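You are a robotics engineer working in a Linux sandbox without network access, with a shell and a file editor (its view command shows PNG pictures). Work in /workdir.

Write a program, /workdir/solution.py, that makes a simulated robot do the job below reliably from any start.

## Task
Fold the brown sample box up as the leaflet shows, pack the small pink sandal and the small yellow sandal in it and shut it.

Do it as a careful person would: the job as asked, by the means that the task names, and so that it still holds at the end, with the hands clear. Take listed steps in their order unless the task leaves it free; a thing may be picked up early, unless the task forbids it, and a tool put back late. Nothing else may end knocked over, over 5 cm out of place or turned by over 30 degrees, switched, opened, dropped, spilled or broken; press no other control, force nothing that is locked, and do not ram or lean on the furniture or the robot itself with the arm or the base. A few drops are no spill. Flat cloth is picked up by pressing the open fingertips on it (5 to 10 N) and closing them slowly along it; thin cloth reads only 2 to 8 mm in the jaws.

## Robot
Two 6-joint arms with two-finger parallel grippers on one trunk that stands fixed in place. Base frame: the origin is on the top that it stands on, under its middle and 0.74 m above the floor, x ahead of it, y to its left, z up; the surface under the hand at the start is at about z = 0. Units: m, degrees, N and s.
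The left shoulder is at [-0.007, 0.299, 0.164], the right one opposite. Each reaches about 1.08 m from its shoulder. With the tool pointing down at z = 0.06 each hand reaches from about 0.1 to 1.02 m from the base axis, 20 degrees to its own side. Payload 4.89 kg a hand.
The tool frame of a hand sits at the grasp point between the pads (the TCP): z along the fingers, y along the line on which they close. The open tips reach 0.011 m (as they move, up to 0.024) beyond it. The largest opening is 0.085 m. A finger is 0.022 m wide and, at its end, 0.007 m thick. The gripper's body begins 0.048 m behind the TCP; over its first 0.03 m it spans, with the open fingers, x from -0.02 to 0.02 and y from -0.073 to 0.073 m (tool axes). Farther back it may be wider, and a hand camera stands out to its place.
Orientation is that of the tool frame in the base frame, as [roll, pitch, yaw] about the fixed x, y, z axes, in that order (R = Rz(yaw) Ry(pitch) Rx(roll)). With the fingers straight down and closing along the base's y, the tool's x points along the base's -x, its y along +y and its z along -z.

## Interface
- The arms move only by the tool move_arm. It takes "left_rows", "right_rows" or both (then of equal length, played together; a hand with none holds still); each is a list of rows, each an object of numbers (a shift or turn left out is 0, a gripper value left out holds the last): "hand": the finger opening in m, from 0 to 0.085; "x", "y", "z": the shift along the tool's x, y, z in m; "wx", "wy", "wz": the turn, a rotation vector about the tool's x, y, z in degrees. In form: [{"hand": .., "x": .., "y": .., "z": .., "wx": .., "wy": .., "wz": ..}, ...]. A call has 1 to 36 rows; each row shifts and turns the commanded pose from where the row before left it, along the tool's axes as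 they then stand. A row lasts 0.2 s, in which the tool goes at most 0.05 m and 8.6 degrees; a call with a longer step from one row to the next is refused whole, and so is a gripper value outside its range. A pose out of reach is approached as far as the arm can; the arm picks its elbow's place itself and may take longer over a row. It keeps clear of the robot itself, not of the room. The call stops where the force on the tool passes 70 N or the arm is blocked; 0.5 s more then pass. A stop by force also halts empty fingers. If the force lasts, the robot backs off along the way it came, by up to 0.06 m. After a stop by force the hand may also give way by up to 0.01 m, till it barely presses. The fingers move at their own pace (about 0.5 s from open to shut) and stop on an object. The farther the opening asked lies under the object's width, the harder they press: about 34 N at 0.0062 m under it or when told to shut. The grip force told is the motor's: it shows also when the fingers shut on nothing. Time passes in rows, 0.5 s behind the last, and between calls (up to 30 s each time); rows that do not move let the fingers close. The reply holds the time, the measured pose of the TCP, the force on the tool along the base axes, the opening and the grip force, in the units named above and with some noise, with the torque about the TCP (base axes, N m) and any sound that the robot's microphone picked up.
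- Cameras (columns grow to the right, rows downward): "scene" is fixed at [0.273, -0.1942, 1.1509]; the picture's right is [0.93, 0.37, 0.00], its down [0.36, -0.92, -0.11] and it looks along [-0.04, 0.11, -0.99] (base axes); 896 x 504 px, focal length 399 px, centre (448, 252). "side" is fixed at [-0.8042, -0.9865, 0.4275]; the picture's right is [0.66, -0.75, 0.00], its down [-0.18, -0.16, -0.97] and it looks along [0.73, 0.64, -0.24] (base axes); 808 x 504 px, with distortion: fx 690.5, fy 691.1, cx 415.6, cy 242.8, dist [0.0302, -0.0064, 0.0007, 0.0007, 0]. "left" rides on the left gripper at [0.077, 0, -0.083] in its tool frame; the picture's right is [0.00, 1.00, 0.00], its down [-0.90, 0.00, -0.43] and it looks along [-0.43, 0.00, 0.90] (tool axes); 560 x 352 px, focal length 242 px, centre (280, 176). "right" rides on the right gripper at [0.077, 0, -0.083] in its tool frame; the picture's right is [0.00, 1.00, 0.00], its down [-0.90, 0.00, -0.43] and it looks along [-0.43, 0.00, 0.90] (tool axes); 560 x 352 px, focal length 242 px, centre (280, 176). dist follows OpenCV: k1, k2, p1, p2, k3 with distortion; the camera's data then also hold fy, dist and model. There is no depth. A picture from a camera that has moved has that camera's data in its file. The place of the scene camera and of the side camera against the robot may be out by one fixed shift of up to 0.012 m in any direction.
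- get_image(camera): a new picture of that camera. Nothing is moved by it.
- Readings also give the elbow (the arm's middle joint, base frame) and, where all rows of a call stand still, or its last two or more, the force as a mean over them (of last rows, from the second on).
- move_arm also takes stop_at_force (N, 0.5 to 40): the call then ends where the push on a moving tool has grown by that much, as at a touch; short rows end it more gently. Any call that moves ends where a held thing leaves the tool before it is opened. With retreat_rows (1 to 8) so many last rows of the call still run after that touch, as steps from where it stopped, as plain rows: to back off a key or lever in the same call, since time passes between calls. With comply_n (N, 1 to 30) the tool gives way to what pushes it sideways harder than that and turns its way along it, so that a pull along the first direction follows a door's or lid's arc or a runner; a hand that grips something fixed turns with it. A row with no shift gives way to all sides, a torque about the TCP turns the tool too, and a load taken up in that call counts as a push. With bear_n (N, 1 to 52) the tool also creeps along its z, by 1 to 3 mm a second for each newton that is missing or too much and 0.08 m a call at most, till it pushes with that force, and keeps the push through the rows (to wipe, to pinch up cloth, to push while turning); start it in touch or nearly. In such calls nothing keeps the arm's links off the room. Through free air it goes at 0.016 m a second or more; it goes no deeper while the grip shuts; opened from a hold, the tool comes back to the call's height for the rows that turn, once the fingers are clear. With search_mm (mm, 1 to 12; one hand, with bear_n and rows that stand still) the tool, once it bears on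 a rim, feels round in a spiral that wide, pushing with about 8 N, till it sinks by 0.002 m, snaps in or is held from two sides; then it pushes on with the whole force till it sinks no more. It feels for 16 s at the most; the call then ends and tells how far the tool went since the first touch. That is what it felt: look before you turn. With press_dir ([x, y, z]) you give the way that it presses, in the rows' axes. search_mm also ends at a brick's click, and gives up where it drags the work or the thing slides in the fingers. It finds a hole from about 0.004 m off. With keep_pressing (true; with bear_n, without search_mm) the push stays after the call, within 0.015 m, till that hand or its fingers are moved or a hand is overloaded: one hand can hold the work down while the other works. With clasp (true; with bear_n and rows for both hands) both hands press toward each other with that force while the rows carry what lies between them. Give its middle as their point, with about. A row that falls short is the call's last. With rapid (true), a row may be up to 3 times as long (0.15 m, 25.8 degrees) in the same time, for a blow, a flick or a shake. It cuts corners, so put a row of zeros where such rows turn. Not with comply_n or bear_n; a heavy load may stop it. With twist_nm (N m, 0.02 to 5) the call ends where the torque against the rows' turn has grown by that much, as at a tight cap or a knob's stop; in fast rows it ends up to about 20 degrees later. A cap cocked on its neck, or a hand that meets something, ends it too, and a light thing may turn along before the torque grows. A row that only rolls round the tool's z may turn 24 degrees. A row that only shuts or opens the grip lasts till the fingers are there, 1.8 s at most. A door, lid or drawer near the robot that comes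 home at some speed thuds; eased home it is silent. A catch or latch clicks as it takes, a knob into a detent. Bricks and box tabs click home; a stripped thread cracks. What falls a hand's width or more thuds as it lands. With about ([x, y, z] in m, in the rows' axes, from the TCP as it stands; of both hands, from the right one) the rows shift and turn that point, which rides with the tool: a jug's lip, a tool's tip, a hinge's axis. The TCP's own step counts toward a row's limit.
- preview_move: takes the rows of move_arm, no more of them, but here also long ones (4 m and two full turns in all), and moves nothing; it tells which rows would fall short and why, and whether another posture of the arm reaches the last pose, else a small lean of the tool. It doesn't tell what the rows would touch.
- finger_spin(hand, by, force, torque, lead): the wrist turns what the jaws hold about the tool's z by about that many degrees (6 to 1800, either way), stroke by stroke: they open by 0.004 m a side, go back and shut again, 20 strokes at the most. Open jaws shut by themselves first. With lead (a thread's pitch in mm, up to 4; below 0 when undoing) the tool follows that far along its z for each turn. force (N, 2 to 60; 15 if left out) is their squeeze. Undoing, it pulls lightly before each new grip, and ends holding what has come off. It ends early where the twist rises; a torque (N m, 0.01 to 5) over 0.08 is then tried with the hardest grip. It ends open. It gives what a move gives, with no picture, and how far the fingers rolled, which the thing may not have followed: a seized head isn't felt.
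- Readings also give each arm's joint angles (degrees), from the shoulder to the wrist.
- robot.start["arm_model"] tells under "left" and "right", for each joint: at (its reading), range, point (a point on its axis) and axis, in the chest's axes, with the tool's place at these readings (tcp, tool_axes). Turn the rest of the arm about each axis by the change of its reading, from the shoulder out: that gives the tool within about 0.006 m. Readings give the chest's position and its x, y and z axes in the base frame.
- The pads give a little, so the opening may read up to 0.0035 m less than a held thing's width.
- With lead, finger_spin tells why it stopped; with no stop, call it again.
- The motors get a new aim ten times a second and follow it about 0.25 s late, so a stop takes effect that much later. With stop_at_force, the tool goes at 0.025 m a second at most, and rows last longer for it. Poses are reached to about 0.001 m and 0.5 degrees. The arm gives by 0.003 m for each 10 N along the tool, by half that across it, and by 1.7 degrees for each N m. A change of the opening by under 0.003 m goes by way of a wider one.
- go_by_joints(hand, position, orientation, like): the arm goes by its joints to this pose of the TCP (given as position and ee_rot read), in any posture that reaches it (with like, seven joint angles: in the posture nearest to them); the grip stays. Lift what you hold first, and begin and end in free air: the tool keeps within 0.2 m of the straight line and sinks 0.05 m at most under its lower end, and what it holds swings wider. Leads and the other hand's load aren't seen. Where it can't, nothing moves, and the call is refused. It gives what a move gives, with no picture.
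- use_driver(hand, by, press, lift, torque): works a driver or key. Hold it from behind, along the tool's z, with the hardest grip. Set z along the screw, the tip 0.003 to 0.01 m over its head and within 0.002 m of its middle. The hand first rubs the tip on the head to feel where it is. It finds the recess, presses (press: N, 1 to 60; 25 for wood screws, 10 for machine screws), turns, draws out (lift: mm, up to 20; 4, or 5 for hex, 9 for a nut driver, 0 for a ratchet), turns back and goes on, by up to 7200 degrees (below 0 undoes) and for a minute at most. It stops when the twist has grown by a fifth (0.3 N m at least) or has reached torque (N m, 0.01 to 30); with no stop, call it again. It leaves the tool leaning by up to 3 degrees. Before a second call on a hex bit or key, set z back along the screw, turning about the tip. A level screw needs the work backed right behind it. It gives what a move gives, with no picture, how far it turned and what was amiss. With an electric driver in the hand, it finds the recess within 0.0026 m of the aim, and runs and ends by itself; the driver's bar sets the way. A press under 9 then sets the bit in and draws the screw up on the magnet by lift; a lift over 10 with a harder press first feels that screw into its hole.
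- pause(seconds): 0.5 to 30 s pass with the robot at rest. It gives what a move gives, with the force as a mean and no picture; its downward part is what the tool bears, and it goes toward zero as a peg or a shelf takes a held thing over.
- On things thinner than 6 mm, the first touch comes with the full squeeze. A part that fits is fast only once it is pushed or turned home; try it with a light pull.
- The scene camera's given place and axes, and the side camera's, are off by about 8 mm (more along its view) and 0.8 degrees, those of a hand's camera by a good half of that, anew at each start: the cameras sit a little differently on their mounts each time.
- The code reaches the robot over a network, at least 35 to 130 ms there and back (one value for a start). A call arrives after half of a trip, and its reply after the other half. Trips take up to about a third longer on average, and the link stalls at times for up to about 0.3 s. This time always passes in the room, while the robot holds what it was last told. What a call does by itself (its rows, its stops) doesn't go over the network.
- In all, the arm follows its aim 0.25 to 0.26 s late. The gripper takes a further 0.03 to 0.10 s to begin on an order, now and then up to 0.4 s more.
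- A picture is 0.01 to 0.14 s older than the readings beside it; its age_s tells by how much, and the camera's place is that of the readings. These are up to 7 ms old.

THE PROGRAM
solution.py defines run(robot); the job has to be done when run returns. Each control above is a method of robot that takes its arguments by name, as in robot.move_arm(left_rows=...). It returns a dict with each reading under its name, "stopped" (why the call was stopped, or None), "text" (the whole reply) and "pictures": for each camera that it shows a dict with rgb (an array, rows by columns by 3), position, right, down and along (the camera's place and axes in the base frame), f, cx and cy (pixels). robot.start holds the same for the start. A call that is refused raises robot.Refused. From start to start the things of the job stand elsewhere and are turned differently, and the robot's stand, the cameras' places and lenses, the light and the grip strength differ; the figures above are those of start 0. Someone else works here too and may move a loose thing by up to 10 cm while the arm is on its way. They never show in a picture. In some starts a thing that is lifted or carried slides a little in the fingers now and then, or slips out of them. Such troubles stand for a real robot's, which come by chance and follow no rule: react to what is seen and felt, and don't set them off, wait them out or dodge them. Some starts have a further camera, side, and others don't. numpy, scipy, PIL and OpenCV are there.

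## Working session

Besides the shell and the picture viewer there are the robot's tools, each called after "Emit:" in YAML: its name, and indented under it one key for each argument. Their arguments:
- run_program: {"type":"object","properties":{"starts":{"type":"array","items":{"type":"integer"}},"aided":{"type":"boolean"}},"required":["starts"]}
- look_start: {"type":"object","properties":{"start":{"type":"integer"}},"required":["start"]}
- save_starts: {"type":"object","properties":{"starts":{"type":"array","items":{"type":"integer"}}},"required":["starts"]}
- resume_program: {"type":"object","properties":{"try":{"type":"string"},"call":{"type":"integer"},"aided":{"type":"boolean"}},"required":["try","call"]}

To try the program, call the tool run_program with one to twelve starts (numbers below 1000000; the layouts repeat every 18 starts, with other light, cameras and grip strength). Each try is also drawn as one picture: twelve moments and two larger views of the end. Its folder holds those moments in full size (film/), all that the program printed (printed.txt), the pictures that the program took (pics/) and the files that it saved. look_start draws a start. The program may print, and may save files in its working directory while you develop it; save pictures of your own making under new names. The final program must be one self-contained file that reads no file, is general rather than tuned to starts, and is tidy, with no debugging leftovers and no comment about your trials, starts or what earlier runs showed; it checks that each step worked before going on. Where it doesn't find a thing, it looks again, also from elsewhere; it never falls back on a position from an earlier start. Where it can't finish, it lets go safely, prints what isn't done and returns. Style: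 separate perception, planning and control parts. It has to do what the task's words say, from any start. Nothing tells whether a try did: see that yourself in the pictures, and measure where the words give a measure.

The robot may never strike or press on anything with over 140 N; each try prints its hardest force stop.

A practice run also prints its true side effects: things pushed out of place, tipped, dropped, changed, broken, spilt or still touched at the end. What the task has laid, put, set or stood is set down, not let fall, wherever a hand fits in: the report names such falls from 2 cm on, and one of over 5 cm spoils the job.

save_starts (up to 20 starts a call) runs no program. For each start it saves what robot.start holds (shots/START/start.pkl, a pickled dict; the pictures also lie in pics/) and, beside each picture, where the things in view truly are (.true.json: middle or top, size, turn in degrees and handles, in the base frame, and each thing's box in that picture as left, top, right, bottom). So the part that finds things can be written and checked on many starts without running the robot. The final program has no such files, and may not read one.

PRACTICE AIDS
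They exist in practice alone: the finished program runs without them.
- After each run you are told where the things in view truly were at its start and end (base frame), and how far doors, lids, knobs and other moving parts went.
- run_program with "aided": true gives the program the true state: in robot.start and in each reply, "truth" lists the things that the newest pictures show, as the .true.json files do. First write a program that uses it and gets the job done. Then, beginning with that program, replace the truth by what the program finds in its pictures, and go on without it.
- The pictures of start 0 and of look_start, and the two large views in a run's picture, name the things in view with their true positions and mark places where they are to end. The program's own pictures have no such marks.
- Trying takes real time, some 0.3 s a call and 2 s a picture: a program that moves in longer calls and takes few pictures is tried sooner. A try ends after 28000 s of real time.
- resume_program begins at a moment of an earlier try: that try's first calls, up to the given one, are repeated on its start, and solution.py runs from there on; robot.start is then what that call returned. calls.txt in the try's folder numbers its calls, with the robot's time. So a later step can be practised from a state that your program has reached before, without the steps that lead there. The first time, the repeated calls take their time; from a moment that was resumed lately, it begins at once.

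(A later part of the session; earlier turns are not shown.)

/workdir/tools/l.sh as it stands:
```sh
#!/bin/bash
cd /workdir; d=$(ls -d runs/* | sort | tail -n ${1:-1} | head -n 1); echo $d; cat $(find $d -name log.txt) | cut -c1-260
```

```bash
cd /workdir; cat src/j_job.py src/z_dev.py exp/x3.py exp/x7.py
```

```text
# ----------------------------------------------------------------------------------------------
# Control: the job
# ----------------------------------------------------------------------------------------------

WORK = Box(0.17, -0.205, -14)


class Job:
    def __init__(self, robot):
        self.robot, self.room = robot, Room()
        self.arms = Arms(robot, self.room)

    def need(self, scored, what):
        if scored[0] < -0.004:
            raise Failed(f"no room to {what}")
        return scored[1]

    def press(self, hand, pose, force):
        arms = self.arms
        arms.travel(hand, backed(pose, 0.08))
        arms.must(hand, raised(pose, 0.004))
        self.bear_down(hand, pose, force)

    def bear_down(self, hand, pose, force):
        arms = self.arms
        depth = force / 4500
        for _ in range(4):
            arms.must(hand, raised(pose, -depth), step=0.005)
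            if arms.force(hand)[2] > force - 4:
                return
            depth += (force - arms.force(hand)[2]) / 2800
        raise Failed("the card isn't felt under the fingertips")

    def lift_edge(self, hand, crease, start, extra):
        """Pushes on a flat panel's edge and takes it along upward; tells whether it came."""
        arms = self.arms
        arms.settle(hand, raised(start, 0.004))
        if arms.move(hand, raised(start, -0.0008), step=0.005):
            return False
        if arms.push(hand, -crease.out, 10, [vec(0, 0, 0)] * 6) or arms.force(hand)[2] > 6.5:
            show(self, hand, self.box, "over")
            return False
        show(self, hand, self.box, "push")
        position, axes, _ = arms.aim[hand]
        stopped = arms.move(hand, *[(position + up * UP - (inward + extra * up / 0.03) * crease.out, axes, 0.0)
                                    for up, inward in EDGE_RISE])
        show(self, hand, self.box, "40")
        return not stopped and arms.force(hand) @ crease.out > 2.5

    def stroke(self, crease, alongs, depths, last):
        arms = self.arms
        hand, along, yaw, lean, hold = self.need(plan_stroke(self.room, crease, alongs, depths, last), "fold a panel")
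        holder, start = OTHER[hand], stroke_start(crease, along, yaw)
        if hand == "right":
            arms.rest(holder)
            arms.travel(hand, raised(start, 0.09))
            self.press(holder, hold, 40)
        else:
            arms.rest(hand)
            self.press(holder, hold, 40)
            arms.travel(hand, raised(start, 0.09))
        show(self, holder, self.box, "hold")

        def arc(first, end, size):
            return [stroke_pose(crease, angle, along, yaw, lean) for angle in steps(first, end, size)]

        for attempt in range(10):
            if self.lift_edge(hand, crease, start, 0.0012 * min(attempt, 4)):
                break
            arms.move(hand, (vec(*start[0][:2], max(arms.aim[hand][0][2], start[0][2] + 0.006)), *start[1:]))
            if arms.force(holder)[2] < 25:
                self.bear_down(holder, hold, 40)
        else:
            raise Failed("the fingertips don't catch the panel's edge")
        arms.must(hand, *arc(42, last, 7))
        show(self, hand, self.box, last)
        rest = 0.57 * last - 8
        arms.must(hand, *arc(last, max(rest, 75), 12))
        position, axes, opening = arms.aim[hand]
        clear = tip_pose(crease.point(rest, crease.reach + 0.01, along) + 0.02 * crease.out, axes)
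        arms.must(hand, clear, raised(clear, 0.05))
        arms.must(holder, backed(hold, 0.08))
        show(self, hand, self.box, "free")

    def alone(self, paths, what):
        hand, path = self.need(plan_alone(self.room, paths), what)
        self.arms.rest(OTHER[hand])
        self.arms.travel(hand, path[0])
        return hand, path

    def carry(self, goal, sides):
        arms = self.arms
        hand, path = self.alone(carry_paths(self.box, goal, sides), "move the box")
        arms.must(hand, path[1])
        show(self, hand, self.box, "at")
        arms.must(hand, path[2], path[3], step=0.008, settle=2)
        show(self, hand, self.box, "shut")
        arms.must(hand, *path[4:], settle=1)
        show(self, hand, goal, "there")
        position, axes, _ = arms.aim[hand]
        out = unit((position - goal.origin) @ goal.u * goal.u)
        clear = (position + 0.016 * out, axes, 0.07)
        arms.must(hand, (position, axes, 0.035), (position, axes, 0.035), clear, clear, backed(clear, 0.07))
        show(self, hand, goal, "free")

    def fold_ear(self, side, end):
        arms = self.arms
        hand, path = self.alone(ear_paths(self.box, side, end), "fold an ear")
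        arms.must(hand, path[1], raised(path[2], 0.004))
        show(self, hand, self.box, "above")
        sweep = [raised(pose, -0.005) for pose in path[2:]]
        arms.must(hand, sweep[0], step=0.005)
        show(self, hand, self.box, "planted")
        arms.must(hand, *sweep[1:])
        show(self, hand, self.box, "sweep")
        arms.must(hand, *sweep[-2:2:-1])
        arms.must(hand, raised(arms.aim[hand], 0.095))
        show(self, hand, self.box, "free")

import time, pickle, json
QUIET=False
_AIM=open('aims.txt','w')
np.set_printoptions(suppress=True,linewidth=200)
_LOG=open('log.txt','w')
def log(*a): print(*a,file=_LOG,flush=True)
class Spy:
    """Wraps the robot: counts calls, logs notes, keeps the truth."""
    def __init__(s,robot):
        s.job=None; s.r=robot; s.start=robot.start; s.n=0; s.T={}; s.take(robot.start); s.Refused=robot.Refused; s.t=0
    def mark(s):
        if s.job: print(json.dumps([s.n,{h:[v[0].tolist(),v[1].tolist(),v[2]] for h,v in s.job.arms.aim.items()}]),file=_AIM,flush=True)
    def take(s,rep):
        if 'truth' in rep: s.T={t['name'].replace('brown sample box','').strip() or 'box':t for t in rep['truth']}
        s.t=rep.get('time',0)
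    def __getattr__(s,k):
        def f(**kw):
            s.mark()
            rep=getattr(s.r,k)(**kw)
            if k!='preview_move': s.n+=1
            s.take(rep)
            if k=='move_arm':
                nt=[l[:170] for l in rep['text'].split('\n') if l and not re.match(r'(time|left_|right_|chest|left joints|right joints)',l) and 'stops so far' not in l]
                if nt and not QUIET: log('  NOTE #%d'%s.n,nt,[(rep[h+'_position'],rep[h+'_contact_force'],rep[h+'_moment']) for h in HANDS if h+'_rows' in kw])
            return rep
        return f
def angles(spy):
    sh=lambda k:''.join(w[0] for w in k.split()) if ' ' in k else k
    return ' '.join('%s=%.0f'%(sh(k),v['now']) for k,v in sorted(spy.T.items()) if 'now' in v and abs(v['now'])>0.7)
def true_box(spy):
    T=spy.T; b=T['box']; az=b['yaw']+180; est=[]
    for k,t in T.items():
        if k in('left side','right side','front wall','back wall'):
            a=azimuth(t['axis']); est.append(wrap((a-az)*4)/4)
    B=Box(*b['centre'][:2],az); d=[]
    for k,t in T.items():
        if k in('lid flap','inner wall','lid') and 'pivot' in t and t['pivot'][2]<0.006:
            l=B.local(t['pivot']); d.append((l[1],l[0]))
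    if d:
        d=np.array(d); az-=math.degrees((d[:,0]*d[:,1]).sum()/(d[:,0]**2).sum())
    return Box(*b['centre'][:2],az)
def show(job,hand,B,tag=''):
    a=job.arms; M=np.column_stack([B.u,B.v,UP]); spy=job.robot; x=spy.T.get('box')
    log(tag,'#%d'%spy.n,hand[0],'aim',(B.local(a.aim[hand][0])*1000).round(0),'err',((a.pose(hand)[0]-a.aim[hand][0])@M*1000).round(1),'F',(a.force(hand)@M).round(1),'w',round(a.width(hand)*1000,1),
        'box',x and (B.local(x['centre'])*1000).round(0),x and round(wrap(x['yaw']+180-B.angle)),x and x['tilt'] or '',angles(spy))

def begin(robot):
    spy=Spy(robot); job=spy.job=Job(spy)
    if RESUME:
        spy.n=RESUME[0]
        if RESUME[1]: job.arms.aim={h:(np.array(v[0]),np.array(v[1]),v[2]) for h,v in RESUME[1].items()}
    def see(): job.box=true_box(spy); log('SEE #%d'%spy.n,job.box.origin,round(job.box.angle,1),'t',spy.t,angles(spy)); spy.mark(); return job.box
    return spy,job,job.arms,see
def vz(box,v,z,elev,cam,w=0.0,u=0.0):
    ray=cosd(elev)*box.v+sind(elev)*UP
    return tip_pose(box.at(u,v,z),frame(-ray,cam*box.u),w)
def jaws(box,lo,up,cam,u=0.0):
    d=vec(*up)-vec(*lo); w=np.linalg.norm(d); elev=math.degrees(math.atan2(-d[0],d[1])); m=(vec(*up)+vec(*lo))/2
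    return vz(box,*m,elev,cam,min(w,0.085),u)
def front_paths(box,cam):
    pol=lambda a,r:(HALF_V+r*cosd(a),0.0015+r*sind(a))
    roll=[vz(box,*p,45,cam) for p in [(0.21,0.03),(0.195,0.009),(0.166,0.009),pol(15,0.075),pol(30,0.066),pol(45,0.056),pol(65,0.052),pol(80,0.052),pol(50,0.06),(0.17,0.055),(0.19,0.07)]]
    pts=[((0.215,0.03),(0.16,0.092)),((0.18,0.025),(0.125,0.088)),((0.15,0.028),(0.0915,0.088)),((0.132,0.022),(0.079,0.0755)),((0.12,0.022),(0.075,0.066)),((0.112,0.022),(0.073,0.056)),((0.103,0.022),(0.073,0.044)),((0.099,0.022),(0.076,0.034)),((0.096,0.022),(0.08,0.027))]
    pinch=[jaws(box,lo,up,cam) for lo,up in pts]
    pinch+=[vz(box,0.089,0.022,78,cam,0.006),vz(box,0.0835,0.02,90,cam,0.0)]
    return roll,pinch
def front(job,a,see):
    box=see(); h='left'
    best=(-1,)
    for cam in (-1,):
        roll,pinch=front_paths(box,cam); m=min(path_margin(job.room,h,roll),path_margin(job.room,h,pinch))
        s,hold=plan_press(job.room,'right',[box.at(u,v,CARD) for u in (0,0.04) for v in (-0.03,-0.07)],[Posture.at(h,*p) for p in roll[::3]+pinch[::2]])
        log(cam,m,s)
        if min(m,s)>best[0]: best=(min(m,s),roll,pinch,hold)
    _,roll,pinch,hold=best
    a.travel(h,backed(roll[0],0.06)); job.press('right',hold,30); show(job,'right',box,'hold')
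    for i in range(0,len(roll),3): a.must(h,*roll[i:i+3],step=0.012); show(job,h,box,'roll')
    for p in pinch:
        r=a.move(h,p,step=0.01); show(job,h,box,'pinch'); log(a.reading.get('sound'))
        if r: return
    a.must(h,p,settle=2); show(job,h,box,'pinch')
    a.grip(h,0.04); show(job,h,box,'open'); a.must(h,raised(a.aim[h],0.08)); a.must('right',backed(hold,0.08)); see()
QUIET=False
def run(robot):
    spy,job,a,see=begin(robot); box=see()
    for h in HANDS: a.must(h,raised(a.aim[h],0.08))
    job.stroke(side_crease(box,-1),(-.07,),(.13,.175),150); box=see()
    assert spy.T['right side']['now']>60
    job.fold_ear(-1,-1); box=see()
    job.carry(Box(0.163,-0.205,-6),(1,-1)); box=see()
    for s,e in ((1,1),(1,-1),(-1,1)): job.fold_ear(s,e); box=see()
    job.stroke(Crease(box.at(0,0.149),box.v,0.058),(0,),(0.17,0.21),95)
    front(job,a,see)
QUIET=False
def run(robot):
    spy,job,a,see=begin(robot); box=see()
    for h in HANDS: a.must(h,raised(a.aim[h],0.08))
    cr=side_crease(box,-1)
    hand, along, yaw, lean, hold = plan_stroke(job.room, cr, (-.07,),(.13,.175),150)[1]
    log(hand,along,yaw,lean)
    start=stroke_start(cr,along,yaw); a.rest('left'); a.travel(hand,raised(start,0.09)); job.press('left',hold,40)
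    assert job.lift_edge(hand,cr,start,0)
    P=lambda k,al=along:stroke_pose(cr,k,al,yaw,lean)
    S=lambda t:show(job,hand,box,t)
    a.must(hand,*[P(k) for k in steps(42,135,7)]); S('135')
    a.must(hand,*[P(k) for k in steps(135,60,12)]); S('rel')
    a.must(hand,*[P(k) for k in steps(60,135,12)]); S('135'); spy.pause(seconds=8); S('held')
    a.must(hand,*[P(k) for k in steps(135,60,12)]); S('rel')
    a.must(hand,*[P(k,np.interp(k,(60,140),(along,-0.055))) for k in steps(60,150,12)]); S('150')
    for k in (158,166,174,182,190):
        r=a.move(hand,P(k,-0.055),step=0.004); S(k)
        if r or spy.T['right side']['now']>168: break
    a.must(hand,*[P(k,-0.055) for k in steps(170,70,12)]); S('rel')
    a.must(hand,raised(a.aim[hand],0.06)); S('free'); a.must('left',backed(hold,0.08)); see()
```

View /workdir/start0/pics/000_scene.png

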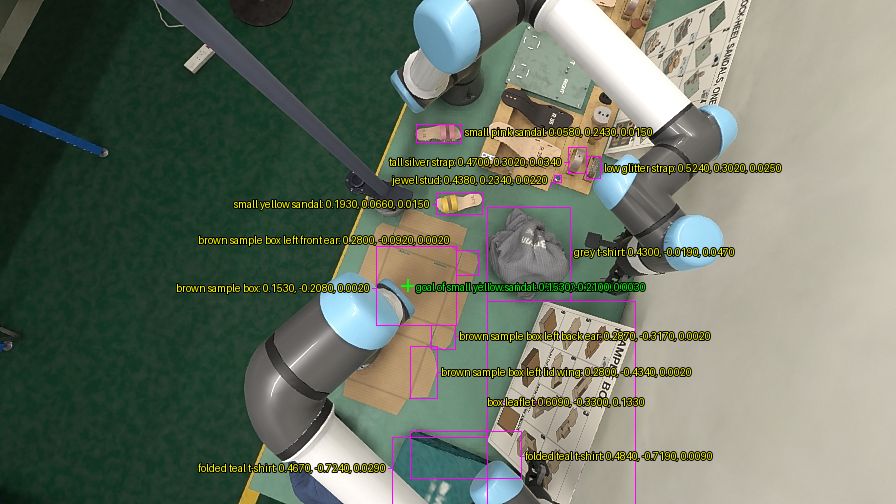

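```bash
cd /workdir; ls runs/003_start0/pics v pics | head -80; ls runs | tail -5; cat tools/summ.py; python3 tools/summ.py; cat tools/s9.py
```

```text
pics:

runs/003_start0/pics:
000_left.json
000_left.png
000_right.json
000_right.png
000_scene.json
000_scene.png
000_side.json
000_side.png
005_right.json
005_right.png
007_right.json
007_right.png
009_right.json
009_right.png
011_right.json
011_right.png
015_left.json
015_left.png
018_left.json
018_left.png
020_left.json
020_left.png
022_left.json
022_left.png
023_scene.json
023_scene.png
024_side.json
024_side.png

v:
a.jpg
b.jpg
sc0.jpg
sc1.jpg
sc2.jpg
032_start4
033_start4
034_start4
035_start4
036_start4
import json,pickle,glob,sys
for s in sorted(int(x.split('/')[1]) for x in glob.glob('shots/*')):
    T={}
    for f in glob.glob(f'shots/{s}/pics/*.true.json'):
        for o in json.load(open(f))['things']: T[o['name']]=o
    d=pickle.load(open(f'shots/{s}/start.pkl','rb'))
    g=lambda n:(T[n]['centre'][:2],T[n]['yaw']) if n in T else None
    am=d['arm_model']
    print(s,'box',g('brown sample box'),'P',g('small pink sandal'),'Y',g('small yellow sandal'),'L',am['left']['point'][0],'R',am['right']['point'][0],d['chest position'])
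0 box ([0.153, -0.208], -178.0) P ([0.058, 0.243], 25.0) Y ([0.193, 0.066], -149.0) L [0.06, 0.42, 0.0] R [0.06, -0.42, 0.0] [-0.0002, 0.0001, 0.164]
1 box ([0.108, -0.205], 173.0) P ([0.107, 0.219], 37.0) Y ([0.143, 0.078], -32.0) L [0.06, 0.42, 0.0] R [0.06, -0.42, 0.0] [-0.0002, -0.0, 0.1641]
2 box ([0.231, -0.219], -142.0) P ([0.132, 0.197], 99.0) Y ([0.154, 0.043], -4.0) L [0.06, 0.42, 0.0] R [0.06, -0.42, 0.0] [-0.0, -0.0002, 0.164]
3 box ([0.137, -0.218], 159.0) P ([0.102, 0.17], -8.0) Y ([0.138, 0.055], -23.0) L [0.06, 0.42, 0.0] R [0.06, -0.42, 0.0] [0.0002, -0.0, 0.164]
4 box ([0.184, -0.26], 173.0) P ([0.038, 0.195], 5.0) Y ([0.106, 0.099], -174.0) L [0.06, 0.42, 0.0] R [0.06, -0.42, 0.0] [-0.0001, 0.0001, 0.1639]
5 box ([0.233, -0.234], 167.0) P ([0.068, 0.202], -75.0) Y ([0.203, 0.069], -21.0) L [0.06, 0.42, 0.0] R [0.06, -0.42, 0.0] [0.0, -0.0001, 0.1642]
6 box ([0.142, -0.188], -92.0) P ([0.073, 0.209], -63.0) Y ([0.262, 0.076], -1.0) L [0.06, 0.42, 0.0] R [0.06, -0.42, 0.0] [-0.0002, -0.0001, 0.1642]
7 box ([0.176, -0.203], -170.0) P ([0.091, 0.222], -2.0) Y ([0.113, 0.09], -78.0) L [0.06, 0.42, 0.0] R [0.06, -0.42, 0.0] [-0.0001, 0.0001, 0.1639]
8 box ([0.115, -0.206], -178.0) P ([0.103, 0.128], -9.0) Y ([0.133, 0.05], 0.0) L [0.06, 0.42, 0.0] R [0.06, -0.42, 0.0] [-0.0001, -0.0, 0.164]
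9 box ([0.098, -0.214], -147.0) P ([0.143, 0.131], 178.0) Y ([0.21, 0.025], -12.0) L [0.06, 0.42, 0.0] R [0.06, -0.42, 0.0] [-0.0001, 0.0, 0.1639]
10 box ([0.09, -0.188], -179.0) P ([0.02, 0.171], -126.0) Y ([0.133, 0.05], 0.0) L [0.06, 0.42, 0.0] R [0.06, -0.42, 0.0] [-0.0, 0.0, 0.164]
11 box ([0.179, -0.223], -166.0) P ([0.042, 0.202], -178.0) Y ([0.196, 0.082], 2.0) L [0.06, 0.42, 0.0] R [0.06, -0.42, 0.0] [-0.0001, -0.0001, 0.164]
12 box ([0.148, -0.155], -176.0) P ([0.216, 0.194], 172.0) Y ([0.211, 0.113], 2.0) L [0.06, 0.42, 0.0] R [0.06, -0.42, 0.0] [0.0001, -0.0002, 0.164]
13 box ([0.231, -0.195], -179.0) P ([0.104, 0.17], -73.0) Y ([0.133, 0.05], 0.0) L [0.06, 0.42, 0.0] R [0.06, -0.42, 0.0] [-0.0001, 0.0002, 0.1639]
14 box ([0.117, -0.242], -162.0) P ([0.053, 0.178], 76.0) Y ([0.184, 0.043], -8.0) L [0.06, 0.42, 0.0] R [0.06, -0.42, 0.0] [-0.0001, 0.0, 0.1641]
15 box ([0.144, -0.241], -178.0) P ([0.056, 0.183], -45.0) Y ([0.132, 0.032], 17.0) L [0.06, 0.42, 0.0] R [0.06, -0.42, 0.0] [-0.0, 0.0001, 0.164]
16 box ([0.077, -0.189], 169.0) P ([0.054, 0.188], -176.0) Y ([0.171, 0.072], -11.0) L [0.06, 0.42, 0.0] R [0.06, -0.42, 0.0] [-0.0003, -0.0001, 0.164]
17 box ([0.21, -0.27], 178.0) P ([0.059, 0.162], 145.0) Y ([0.156, 0.005], 15.0) L [0.06, 0.42, 0.0] R [0.06, -0.42, 0.0] [-0.0001, 0.0001, 0.1641]
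exec(''.join(open('/workdir/src/'+f).read() for f in ('a_base.py','b_kin.py','c_plan.py','d_ctrl.py','e_fold.py')))
src=open('/workdir/tools/srch.py').read(); exec(src[src.index('def outline'):src.index('def lifters')].replace('B.o[','B.origin['))
room=Room()
SP={'lidL':(0.08,-0.28),'lidL2':(0.08,-0.18),'flapL':(0.07,-0.335),'iwL':(0.07,0.185),'iwR':(-0.07,0.185),'iw':(0,0.185),'bF':(0,0.05),'bB':(0,-0.04),'bL':(0.045,0),'bR':(-0.045,0)}
def job(a):
    B=Box(*a); bad={k:round(float(v),3) for k,v in foot(B,'FB').items() if v<0 and k not in('sandal','base')}
    rb=min(np.linalg.norm(B.at(u,v)[:2]-(0.06,-0.42)) for u,v in((-.14,-.128),(-.1015,-.142),(-.06,-.125)))-0.095
    po=min(np.linalg.norm(B.at(u,v)[:2]) for u,v in((-.14,.128),(-.1015,.142),(-.06,.125)))-0.055
    out=[]
    holds={h:{} for h in HANDS}
    for e in (1,-1):
      for s in (1,-1):
        o=[]
        for h in HANDS:
            m,path=plan_sweep(room,h,B,(s,e))
            if m<0.003: continue
            for k,sp in SP.items():
                m2,hold=plan_press(room,OTHER[h],[B.at(*sp,CARD)],[Posture.at(h,*p) for p in path[1:-1:2]+path[-2:-1]])
                if m2>0.005: o.append(h[0]+':'+k); 
        out.append(' '.join(o[:12]))
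    return '%s rb%d po%d %s\n'%(a,rb*1000,po*1000,bad)+''.join('    %s %s\n'%(n,o) for n,o in zip('LF RF LB RB'.split(),out))
if __name__=='__main__':
  from multiprocessing import Pool
  with Pool(2) as p:
    for r in p.map(job,[(0.225,-0.135,12),(0.163,-0.205,-6),(0.18,-0.19,-5),(0.19,-0.16,5),(0.2,-0.17,15),(0.19,-0.19,10),(0.17,-0.18,-15)],1): print(r,end='')
```

```bash
cd /workdir; python3 -c "
import cv2,numpy as np
ims=[cv2.imread('runs/003_start0/pics/%s.png'%n) for n in ('005_right','007_right','009_right','011_right','015_left','018_left')]
cv2.imwrite('v/a.jpg',np.vstack([np.hstack(ims[:3]),np.hstack(ims[3:])]))
"; python3 -c "
import json
for o in json.load(open('/workdir/shots/0/pics/000_scene.true.json'))['things']:
    if 'box' in o['name'] or 'small' in o['name']: print(o)
"
```

```text
{'name': 'brown sample box', 'centre': [0.153, -0.208, 0.002], 'size': [0.203, 0.173, 0.003], 'yaw': -178.0, 'tilt': 0, 'foot_top_z': [0.0, 0.003], 'box': [376, 246, 456, 325]}
{'name': 'small pink sandal', 'centre': [0.058, 0.243, 0.015], 'size': [0.136, 0.053, 0.03], 'yaw': 25.0, 'tilt': 0, 'foot_top_z': [0.0, 0.03], 'box': [416, 124, 461, 142]}
{'name': 'brown sample box inside', 'top': [0.153, -0.21, 0.003], 'size': [0.176, 0.136], 'yaw': -178.0}
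{'name': 'small yellow sandal', 'centre': [0.193, 0.066, 0.015], 'size': [0.136, 0.053, 0.03], 'yaw': -149.0, 'tilt': 0, 'foot_top_z': [0.0, 0.03], 'box': [436, 193, 482, 214]}
{'name': 'box leaflet', 'centre': [0.609, -0.33, 0.133], 'size': [0.42, 0.193, 0.265], 'yaw': -93.0, 'tilt': 0, 'foot_top_z': [0.0, 0.265], 'box': [487, 301, 635, 504]}
{'name': 'brown sample box left lid wing', 'centre': [0.28, -0.434, 0.002], 'handles': [[0.3, -0.448, 0.002]], 'moves': 'turns', 'axis': [0.03, -1.0, 0.0], 'pivot': [0.257, -0.432, 0.002], 'now': 0.0, 'shut_open': [90.0, 0.0], 'box': [410, 346, 437, 398]}
{'name': 'brown sample box left back ear', 'centre': [0.287, -0.317, 0.002], 'handles': [[0.277, -0.34, 0.002]], 'moves': 'turns', 'axis': [-1.0, -0.03, 0.0], 'pivot': [0.287, -0.287, 0.002], 'now': 0.0, 'shut_open': [90.0, 0.0], 'box': [431, 325, 455, 349]}
{'name': 'brown sample box left front ear', 'centre': [0.28, -0.092, 0.002], 'handles': [[0.268, -0.069, 0.002]], 'moves': 'turns', 'axis': [1.0, 0.03, 0.0], 'pivot': [0.282, -0.121, 0.002], 'now': -0.0, 'shut_open': [90.0, 0.0], 'box': [456, 250, 478, 275]}
```

View /workdir/v/a.jpg

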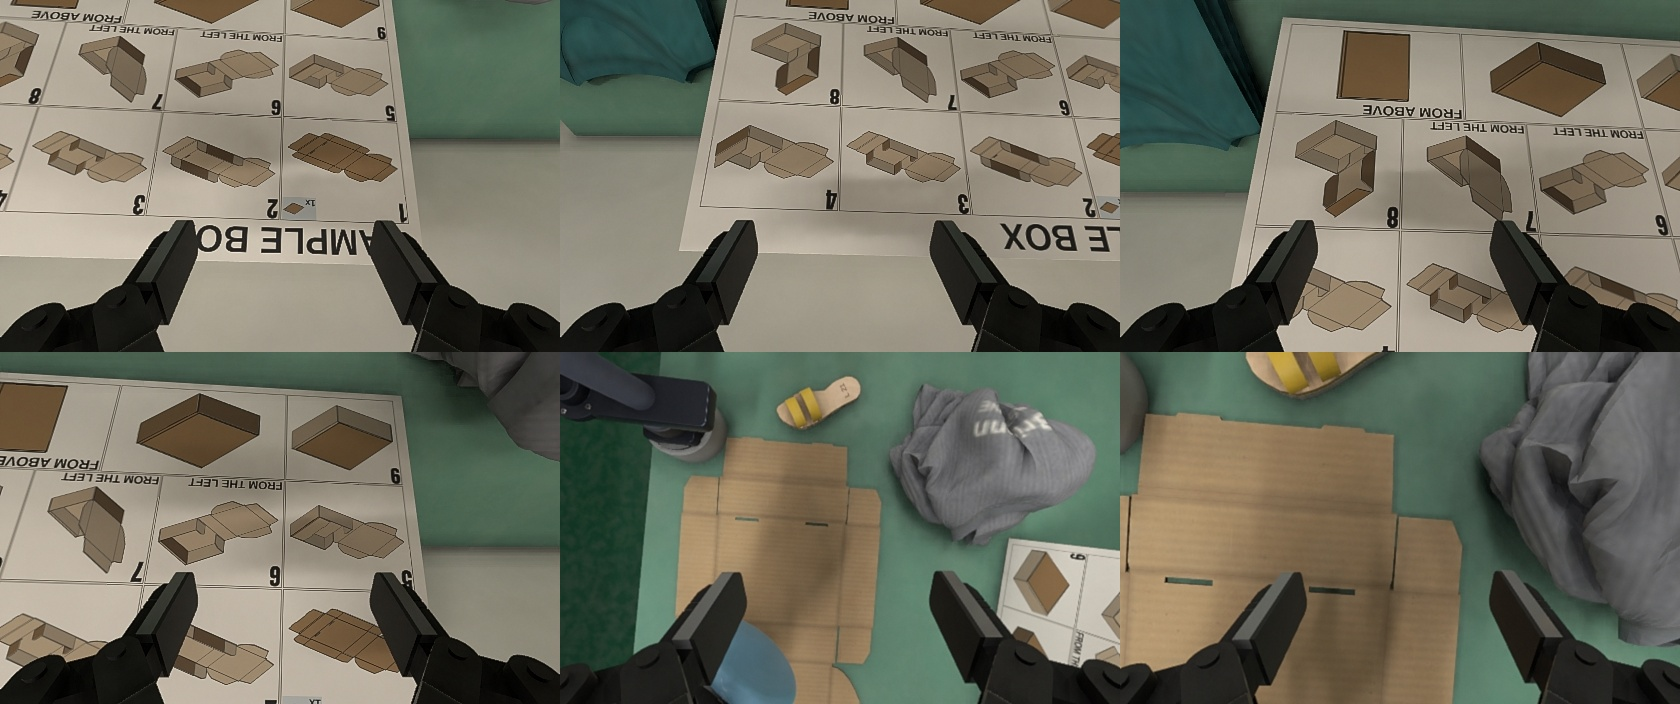

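```bash
cd /workdir; python3 -c "
import cv2,numpy as np
a=cv2.imread('runs/003_start0/pics/009_right.png')[20:240,150:540][::-1,::-1]
b=cv2.imread('runs/003_start0/pics/011_right.png')[20:240,20:410][::-1,::-1]
cv2.imwrite('v/a.jpg',cv2.resize(np.hstack([a,b]),None,fx=2.2,fy=2.2,interpolation=cv2.INTER_CUBIC))
"; cat tools/srch.py | head -50
```

```text
exec(open('/workdir/src/a_base.py').read()+open('/workdir/src/b_kin.py').read())
import itertools,sys
SHIRT=(np.array([[0.43,-0.02,0.01],[0.13,-0.72,-0.04],[0.34,-0.62,-0.03]]),np.array([[0.43,0.03,0.01],[0.13,-0.72,-0.04],[0.6,-0.62,-0.03]]),vec(0.115,0.15,0.11))
def room(P):
    e=P.links[4:]; r=RADII[4:,None]
    d=np.maximum((0.49+0.7*e[:,:,2]-e[:,:,0])/1.22,e[:,:,2]-0.27); d=np.maximum(d,np.maximum(-0.55-e[:,:,1],e[:,:,1]+0.05))
    return min(float((d-r).min()),capsule_gap(P.part(4),SHIRT))
def margin(P): return -1 if P is None else min(P.own_margin(),room(P))
class Box:
    def __init__(s,x,y,az): s.o=vec(x,y,0); s.u=heading(az); s.v=heading(az+90); s.az=az
    def P(s,a,b,z=0): return s.o+a*s.u+b*s.v+z*UP
def outline(parts):
    pts=[]
    def rect(u0,u1,v0,v1):
        for t in np.linspace(0,1,7): pts.extend([(u0+(u1-u0)*t,v0),(u0+(u1-u0)*t,v1),(u0,v0+(v1-v0)*t),(u1,v0+(v1-v0)*t)])
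    rect(-.1,.1,-.087,.087)
    if 'L' in parts: rect(.1,.16,-.135,.135)
    if 'R' in parts: rect(-.16,-.1,-.135,.135)
    if 'F' in parts: rect(-.1,.1,.087,.207)
    if 'B' in parts: rect(-.096,.096,-.356,-.087); rect(-.142,.142,-.3,-.18)
    return np.array(pts)
def foot(B,parts):
    q=outline(parts); p=B.o[:2]+q[:,:1]*B.u[:2]+q[:,1:]*B.v[:2]
    n=lambda c:np.linalg.norm(p-c,axis=1).min()
    return dict(shirt=n((0.43,-0.015))-0.12,pole=n((0,0))-0.055,leaf=0.485-p[p[:,1]>-0.55,0].max(),teal=np.maximum(0.28-p[:,0],p[:,1]+0.525).min(),blue=n((0.125,-0.69))-0.13,
      sandal=-0.02-p[(p[:,0]>0.03)&(p[:,0]<0.33),1].max(),base=n((0.06,-0.42))-0.076)
def lifters(h,B,c,out,L,ss,leans=(0,15,-15,30,-30),yaws=(90,-90)):
    al=cross(UP,out); res=[]
    for s,lean,yaw in itertools.product(ss,leans,yaws):
        R=turn(out,lean)@pointing_down(azimuth(out)+yaw)
        Ps=[Posture.at(h,c+s*al+out*r+UP*z-0.024*R[:,2],R,0) for r,z in ((L+0.015,0),(L*0.45,L*0.85))]
        m=min(margin(P) for P in Ps)
        if m>0: res.append((m,s,lean,yaw,Ps))
    return res
def holders(h,tip):
    res=[]
    for lean in (0,20,35):
        for az in (range(0,360,45) if lean else [0]):
            for yaw in range(0,360,60):
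                R=pointing_down(yaw,lean,az); P=Posture.at(h,tip-0.024*R[:,2],R,0); m=margin(P)
                if m>0: res.append((m,lean,az,yaw,P))
    return res
def best_lift(B,c,out,L,ss,ds,hands=HANDS,**kw):
    best=(-1,); al=cross(UP,out)
    for h in hands:
        Ls=lifters(h,B,c,out,L,ss,**kw)
        for s in ss:
            Lk=[l for l in Ls if l[1]==s]
            if not Lk: continue
            for d in ds:
```

View /workdir/v/a.jpg

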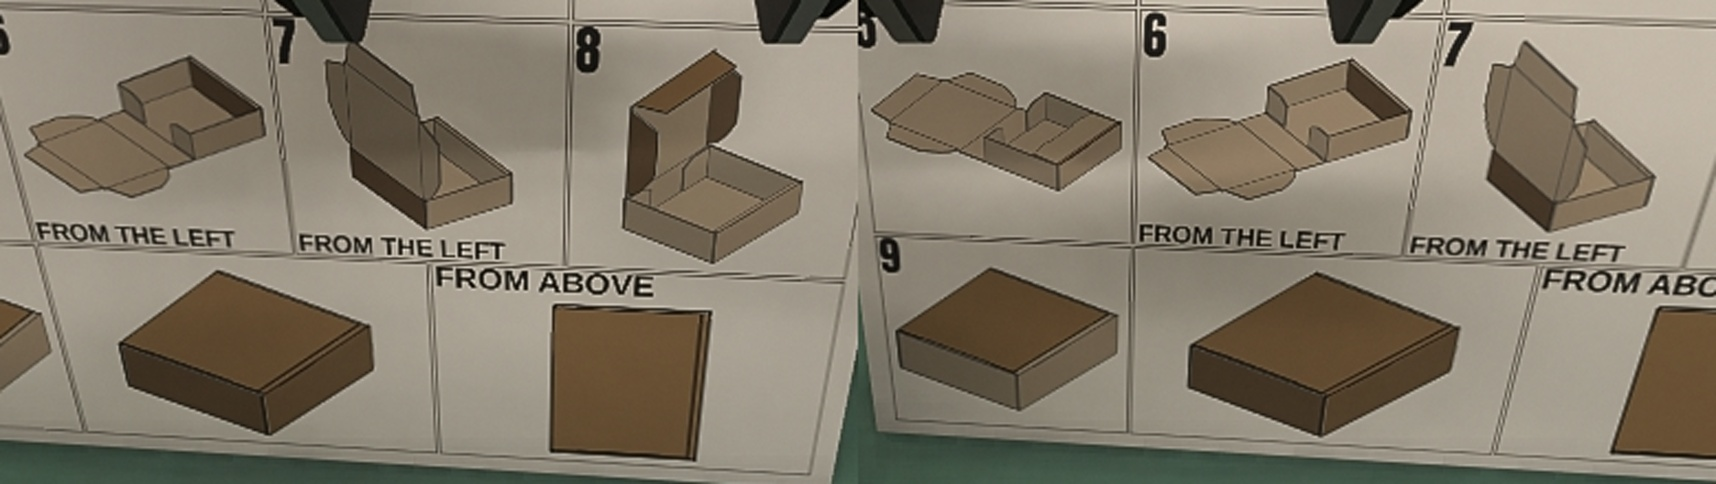

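```bash
cd /workdir; tools/l.sh; cat tools/s6.py; cat runs/036_start4/calls.txt | tail -30 | cut -c1-150
```

```text
runs/036_start4
SEE #31 [ 0.225 -0.135  0.   ] 11.8 t 0 lbe=-6 lfe=-6 ls=77 rfe=1
right -0.07 90 25
push #42 r aim [-165.   70.   24.] err [0. 0. 0.] F [-4.9  0.7  3. ] w 0.0 box [-0. -1.  2.] 0  lbe=-6 lfe=-6 ls=77 rfe=1
40 #43 r aim [-144.   70.   57.] err [-4.  -1.2  0.3] F [-20.2  -3.9  10.1] w 0.0 box [ 4. -3.  2.] 0  lbe=-6 lfe=-6 ls=77 rfe=1 rs=36
135 #44 r aim [-84.  70.  57.] err [ 1.6 -0.2 -0.2] F [-0.5 -0.6  3.5] w 0.0 box [ 4. -3.  2.] 0  lbe=-6 lfe=-6 ls=77 rs=131
rel #45 r aim [-131.   70.   69.] err [0.8 0.1 2.7] F [-4.   0.6  9. ] w 0.0 box [ 4. -3.  2.] 0  lbe=-6 lfe=-6 ls=77 rs=64
135 #46 r aim [-84.  70.  57.] err [ 1.3 -0.6  0.6] F [-2.   1.5  2.2] w 0.0 box [ 4. -3.  2.] 0  lbe=-6 lfe=-6 ls=77 rs=130
held #47 r aim [-84.  70.  57.] err [ 1.3 -0.6  0.6] F [-2.   1.5  2.2] w 0.0 box [ 4. -3.  2.] 0  lbe=-6 lfe=-6 ls=77 rs=130
rel #48 r aim [-131.   70.   69.] err [1.7 0.2 3.6] F [-4.2  0.1 10.4] w 0.0 box [ 4. -3.  2.] 0  lbe=-6 lfe=-6 ls=77 rs=66
150 #49 r aim [-75.  55.  48.] err [-0.   0.4  3.2] F [-7.3  1.6  8.9] w 0.0 box [ 4. -3.  2.] 0  lbe=-6 lfe=-6 ls=77 rbe=-12 rfe=-12 rs=141
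158 #50 r aim [-72.  55.  42.] err [-0.5  0.3  5.2] F [-9.2  2.8 12.3] w 0.0 box [ 4. -3.  2.] 0  lbe=-6 lfe=-6 ls=77 rbe=-28 rfe=-28 rs=147
166 #51 r aim [-70.  55.  36.] err [0.2 0.2 6.1] F [-5.4  0.  13.7] w 0.0 box [ 4. -3.  2.] 0  lbe=-6 lfe=-6 ls=77 rbe=-57 rfe=-57 rs=156
174 #52 r aim [-68.  55.  29.] err [0.4 0.2 8.6] F [-8.1  0.2 24.1] w 0.0 box [ 4. -3.  2.] 0  lbe=-6 lfe=-6 ls=77 rbe=-78 rfe=-78 rs=161
182 #53 r aim [-68.  55.  23.] err [ 0.2  0.3 14.3] F [-8.7 -1.7 37.6] w 0.0 box [ 4. -3.  1.] 0  lbe=-6 lfe=-6 ls=77 rbe=-79 rfe=-79 rs=162
190 #54 r aim [-68.  55.  16.] err [ 0.6  0.5 20.3] F [-8.8 -5.2 54.4] w 0.0 box [ 4. -3.  1.] 0  lbe=-6 lfe=-6 ls=77 rbe=-79 rfe=-79 rs=163
rel #55 r aim [-125.   55.   75.] err [1.8 0.2 0.5] F [ 1.   0.3 -0.3] w 0.0 box [ 4. -3.  2.] 0  lbe=-6 lfe=-6 ls=77 rbe=-41 rfe=-41 rs=93
free #56 r aim [-125.   55.  135.] err [0.8 0.  0.5] F [-0.2 -0.1  0.5] w 0.0 box [ 4. -3.  2.] 0  lbe=-6 lfe=-6 ls=77 rbe=-41 rfe=-41 rs=93
SEE #57 [ 0.229 -0.136  0.   ] 11.8 t 123.5 lbe=-6 lfe=-6 ls=77 rbe=-41 rfe=-41 rs=92
exec(''.join(open('/workdir/src/'+f).read() for f in ('a_base.py','b_kin.py','c_plan.py','d_ctrl.py','e_fold.py')))
src=open('/workdir/tools/srch.py').read(); exec(src[src.index('def outline'):src.index('def lifters')].replace('B.o[','B.origin['))
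room=Room(); f=lambda b:'%s%3d a%3d l%2d'%(b[1][0][0],b[0]*1000,b[1][1]*1000,b[1][3]) if b[0]>-0.005 else '      -      '
def job(a):
    B=Box(*a); ft=foot(B,'B'); ft['base']-=0.02; bad={k:round(float(v),3) for k,v in ft.items() if v<0}
    if any(v<-0.005 for k,v in bad.items() if k not in('sandal',)): return
    if min(B.at(u,v)[0] for u in (-.1,.1) for v in (-.087,.087))<-0.08: return
    o=[f(plan_stroke(room,Crease(B.at(s*WING_U,-0.25),s*B.u,WING),(-.035,.035),(.13,.17),178)) for s in (1,-1)]
    o+=[f(plan_stroke(room,Crease(B.at(0,FLAP_V),-B.v,FLAP),(-.06,0,.06),(.14,.2,.3),178))]
    return ' '.join(map(str,[a,*o,bad]))
if __name__=='__main__':
  from multiprocessing import Pool
  with Pool(2) as p:
    for r in p.map(job,[(x,y,az) for az in range(-180,180,15) for x in np.arange(0.03,0.4,0.04).round(2).tolist() for y in np.arange(-0.42,0.06,0.04).round(2).tolist()],1):
        if r: print(r)
28 73.7 s move_arm
29 74.9 s move_arm
30 76.9 s move_arm
31 75.9 s move_arm
32 76.9 s move_arm
33 77.9 s move_arm
34 81.4 s move_arm
35 82.2 s move_arm
36 85.0 s move_arm
37 85.9 s move_arm
38 87.1 s move_arm
39 88.1 s move_arm
40 89.7 s move_arm
41 90.4 s move_arm
42 92.2 s move_arm
43 94.0 s move_arm
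44 97.4 s move_arm
45 99.4 s move_arm
46 101.4 s move_arm
47 109.9 s pause
48 111.9 s move_arm
49 114.1 s move_arm
50 115.1 s move_arm
51 116.0 s move_arm
52 117.0 s move_arm
53 118.0 s move_arm
54 119.0 s move_arm
55 121.4 s move_arm
56 122.3 s move_arm
57 123.5 s move_arm
```

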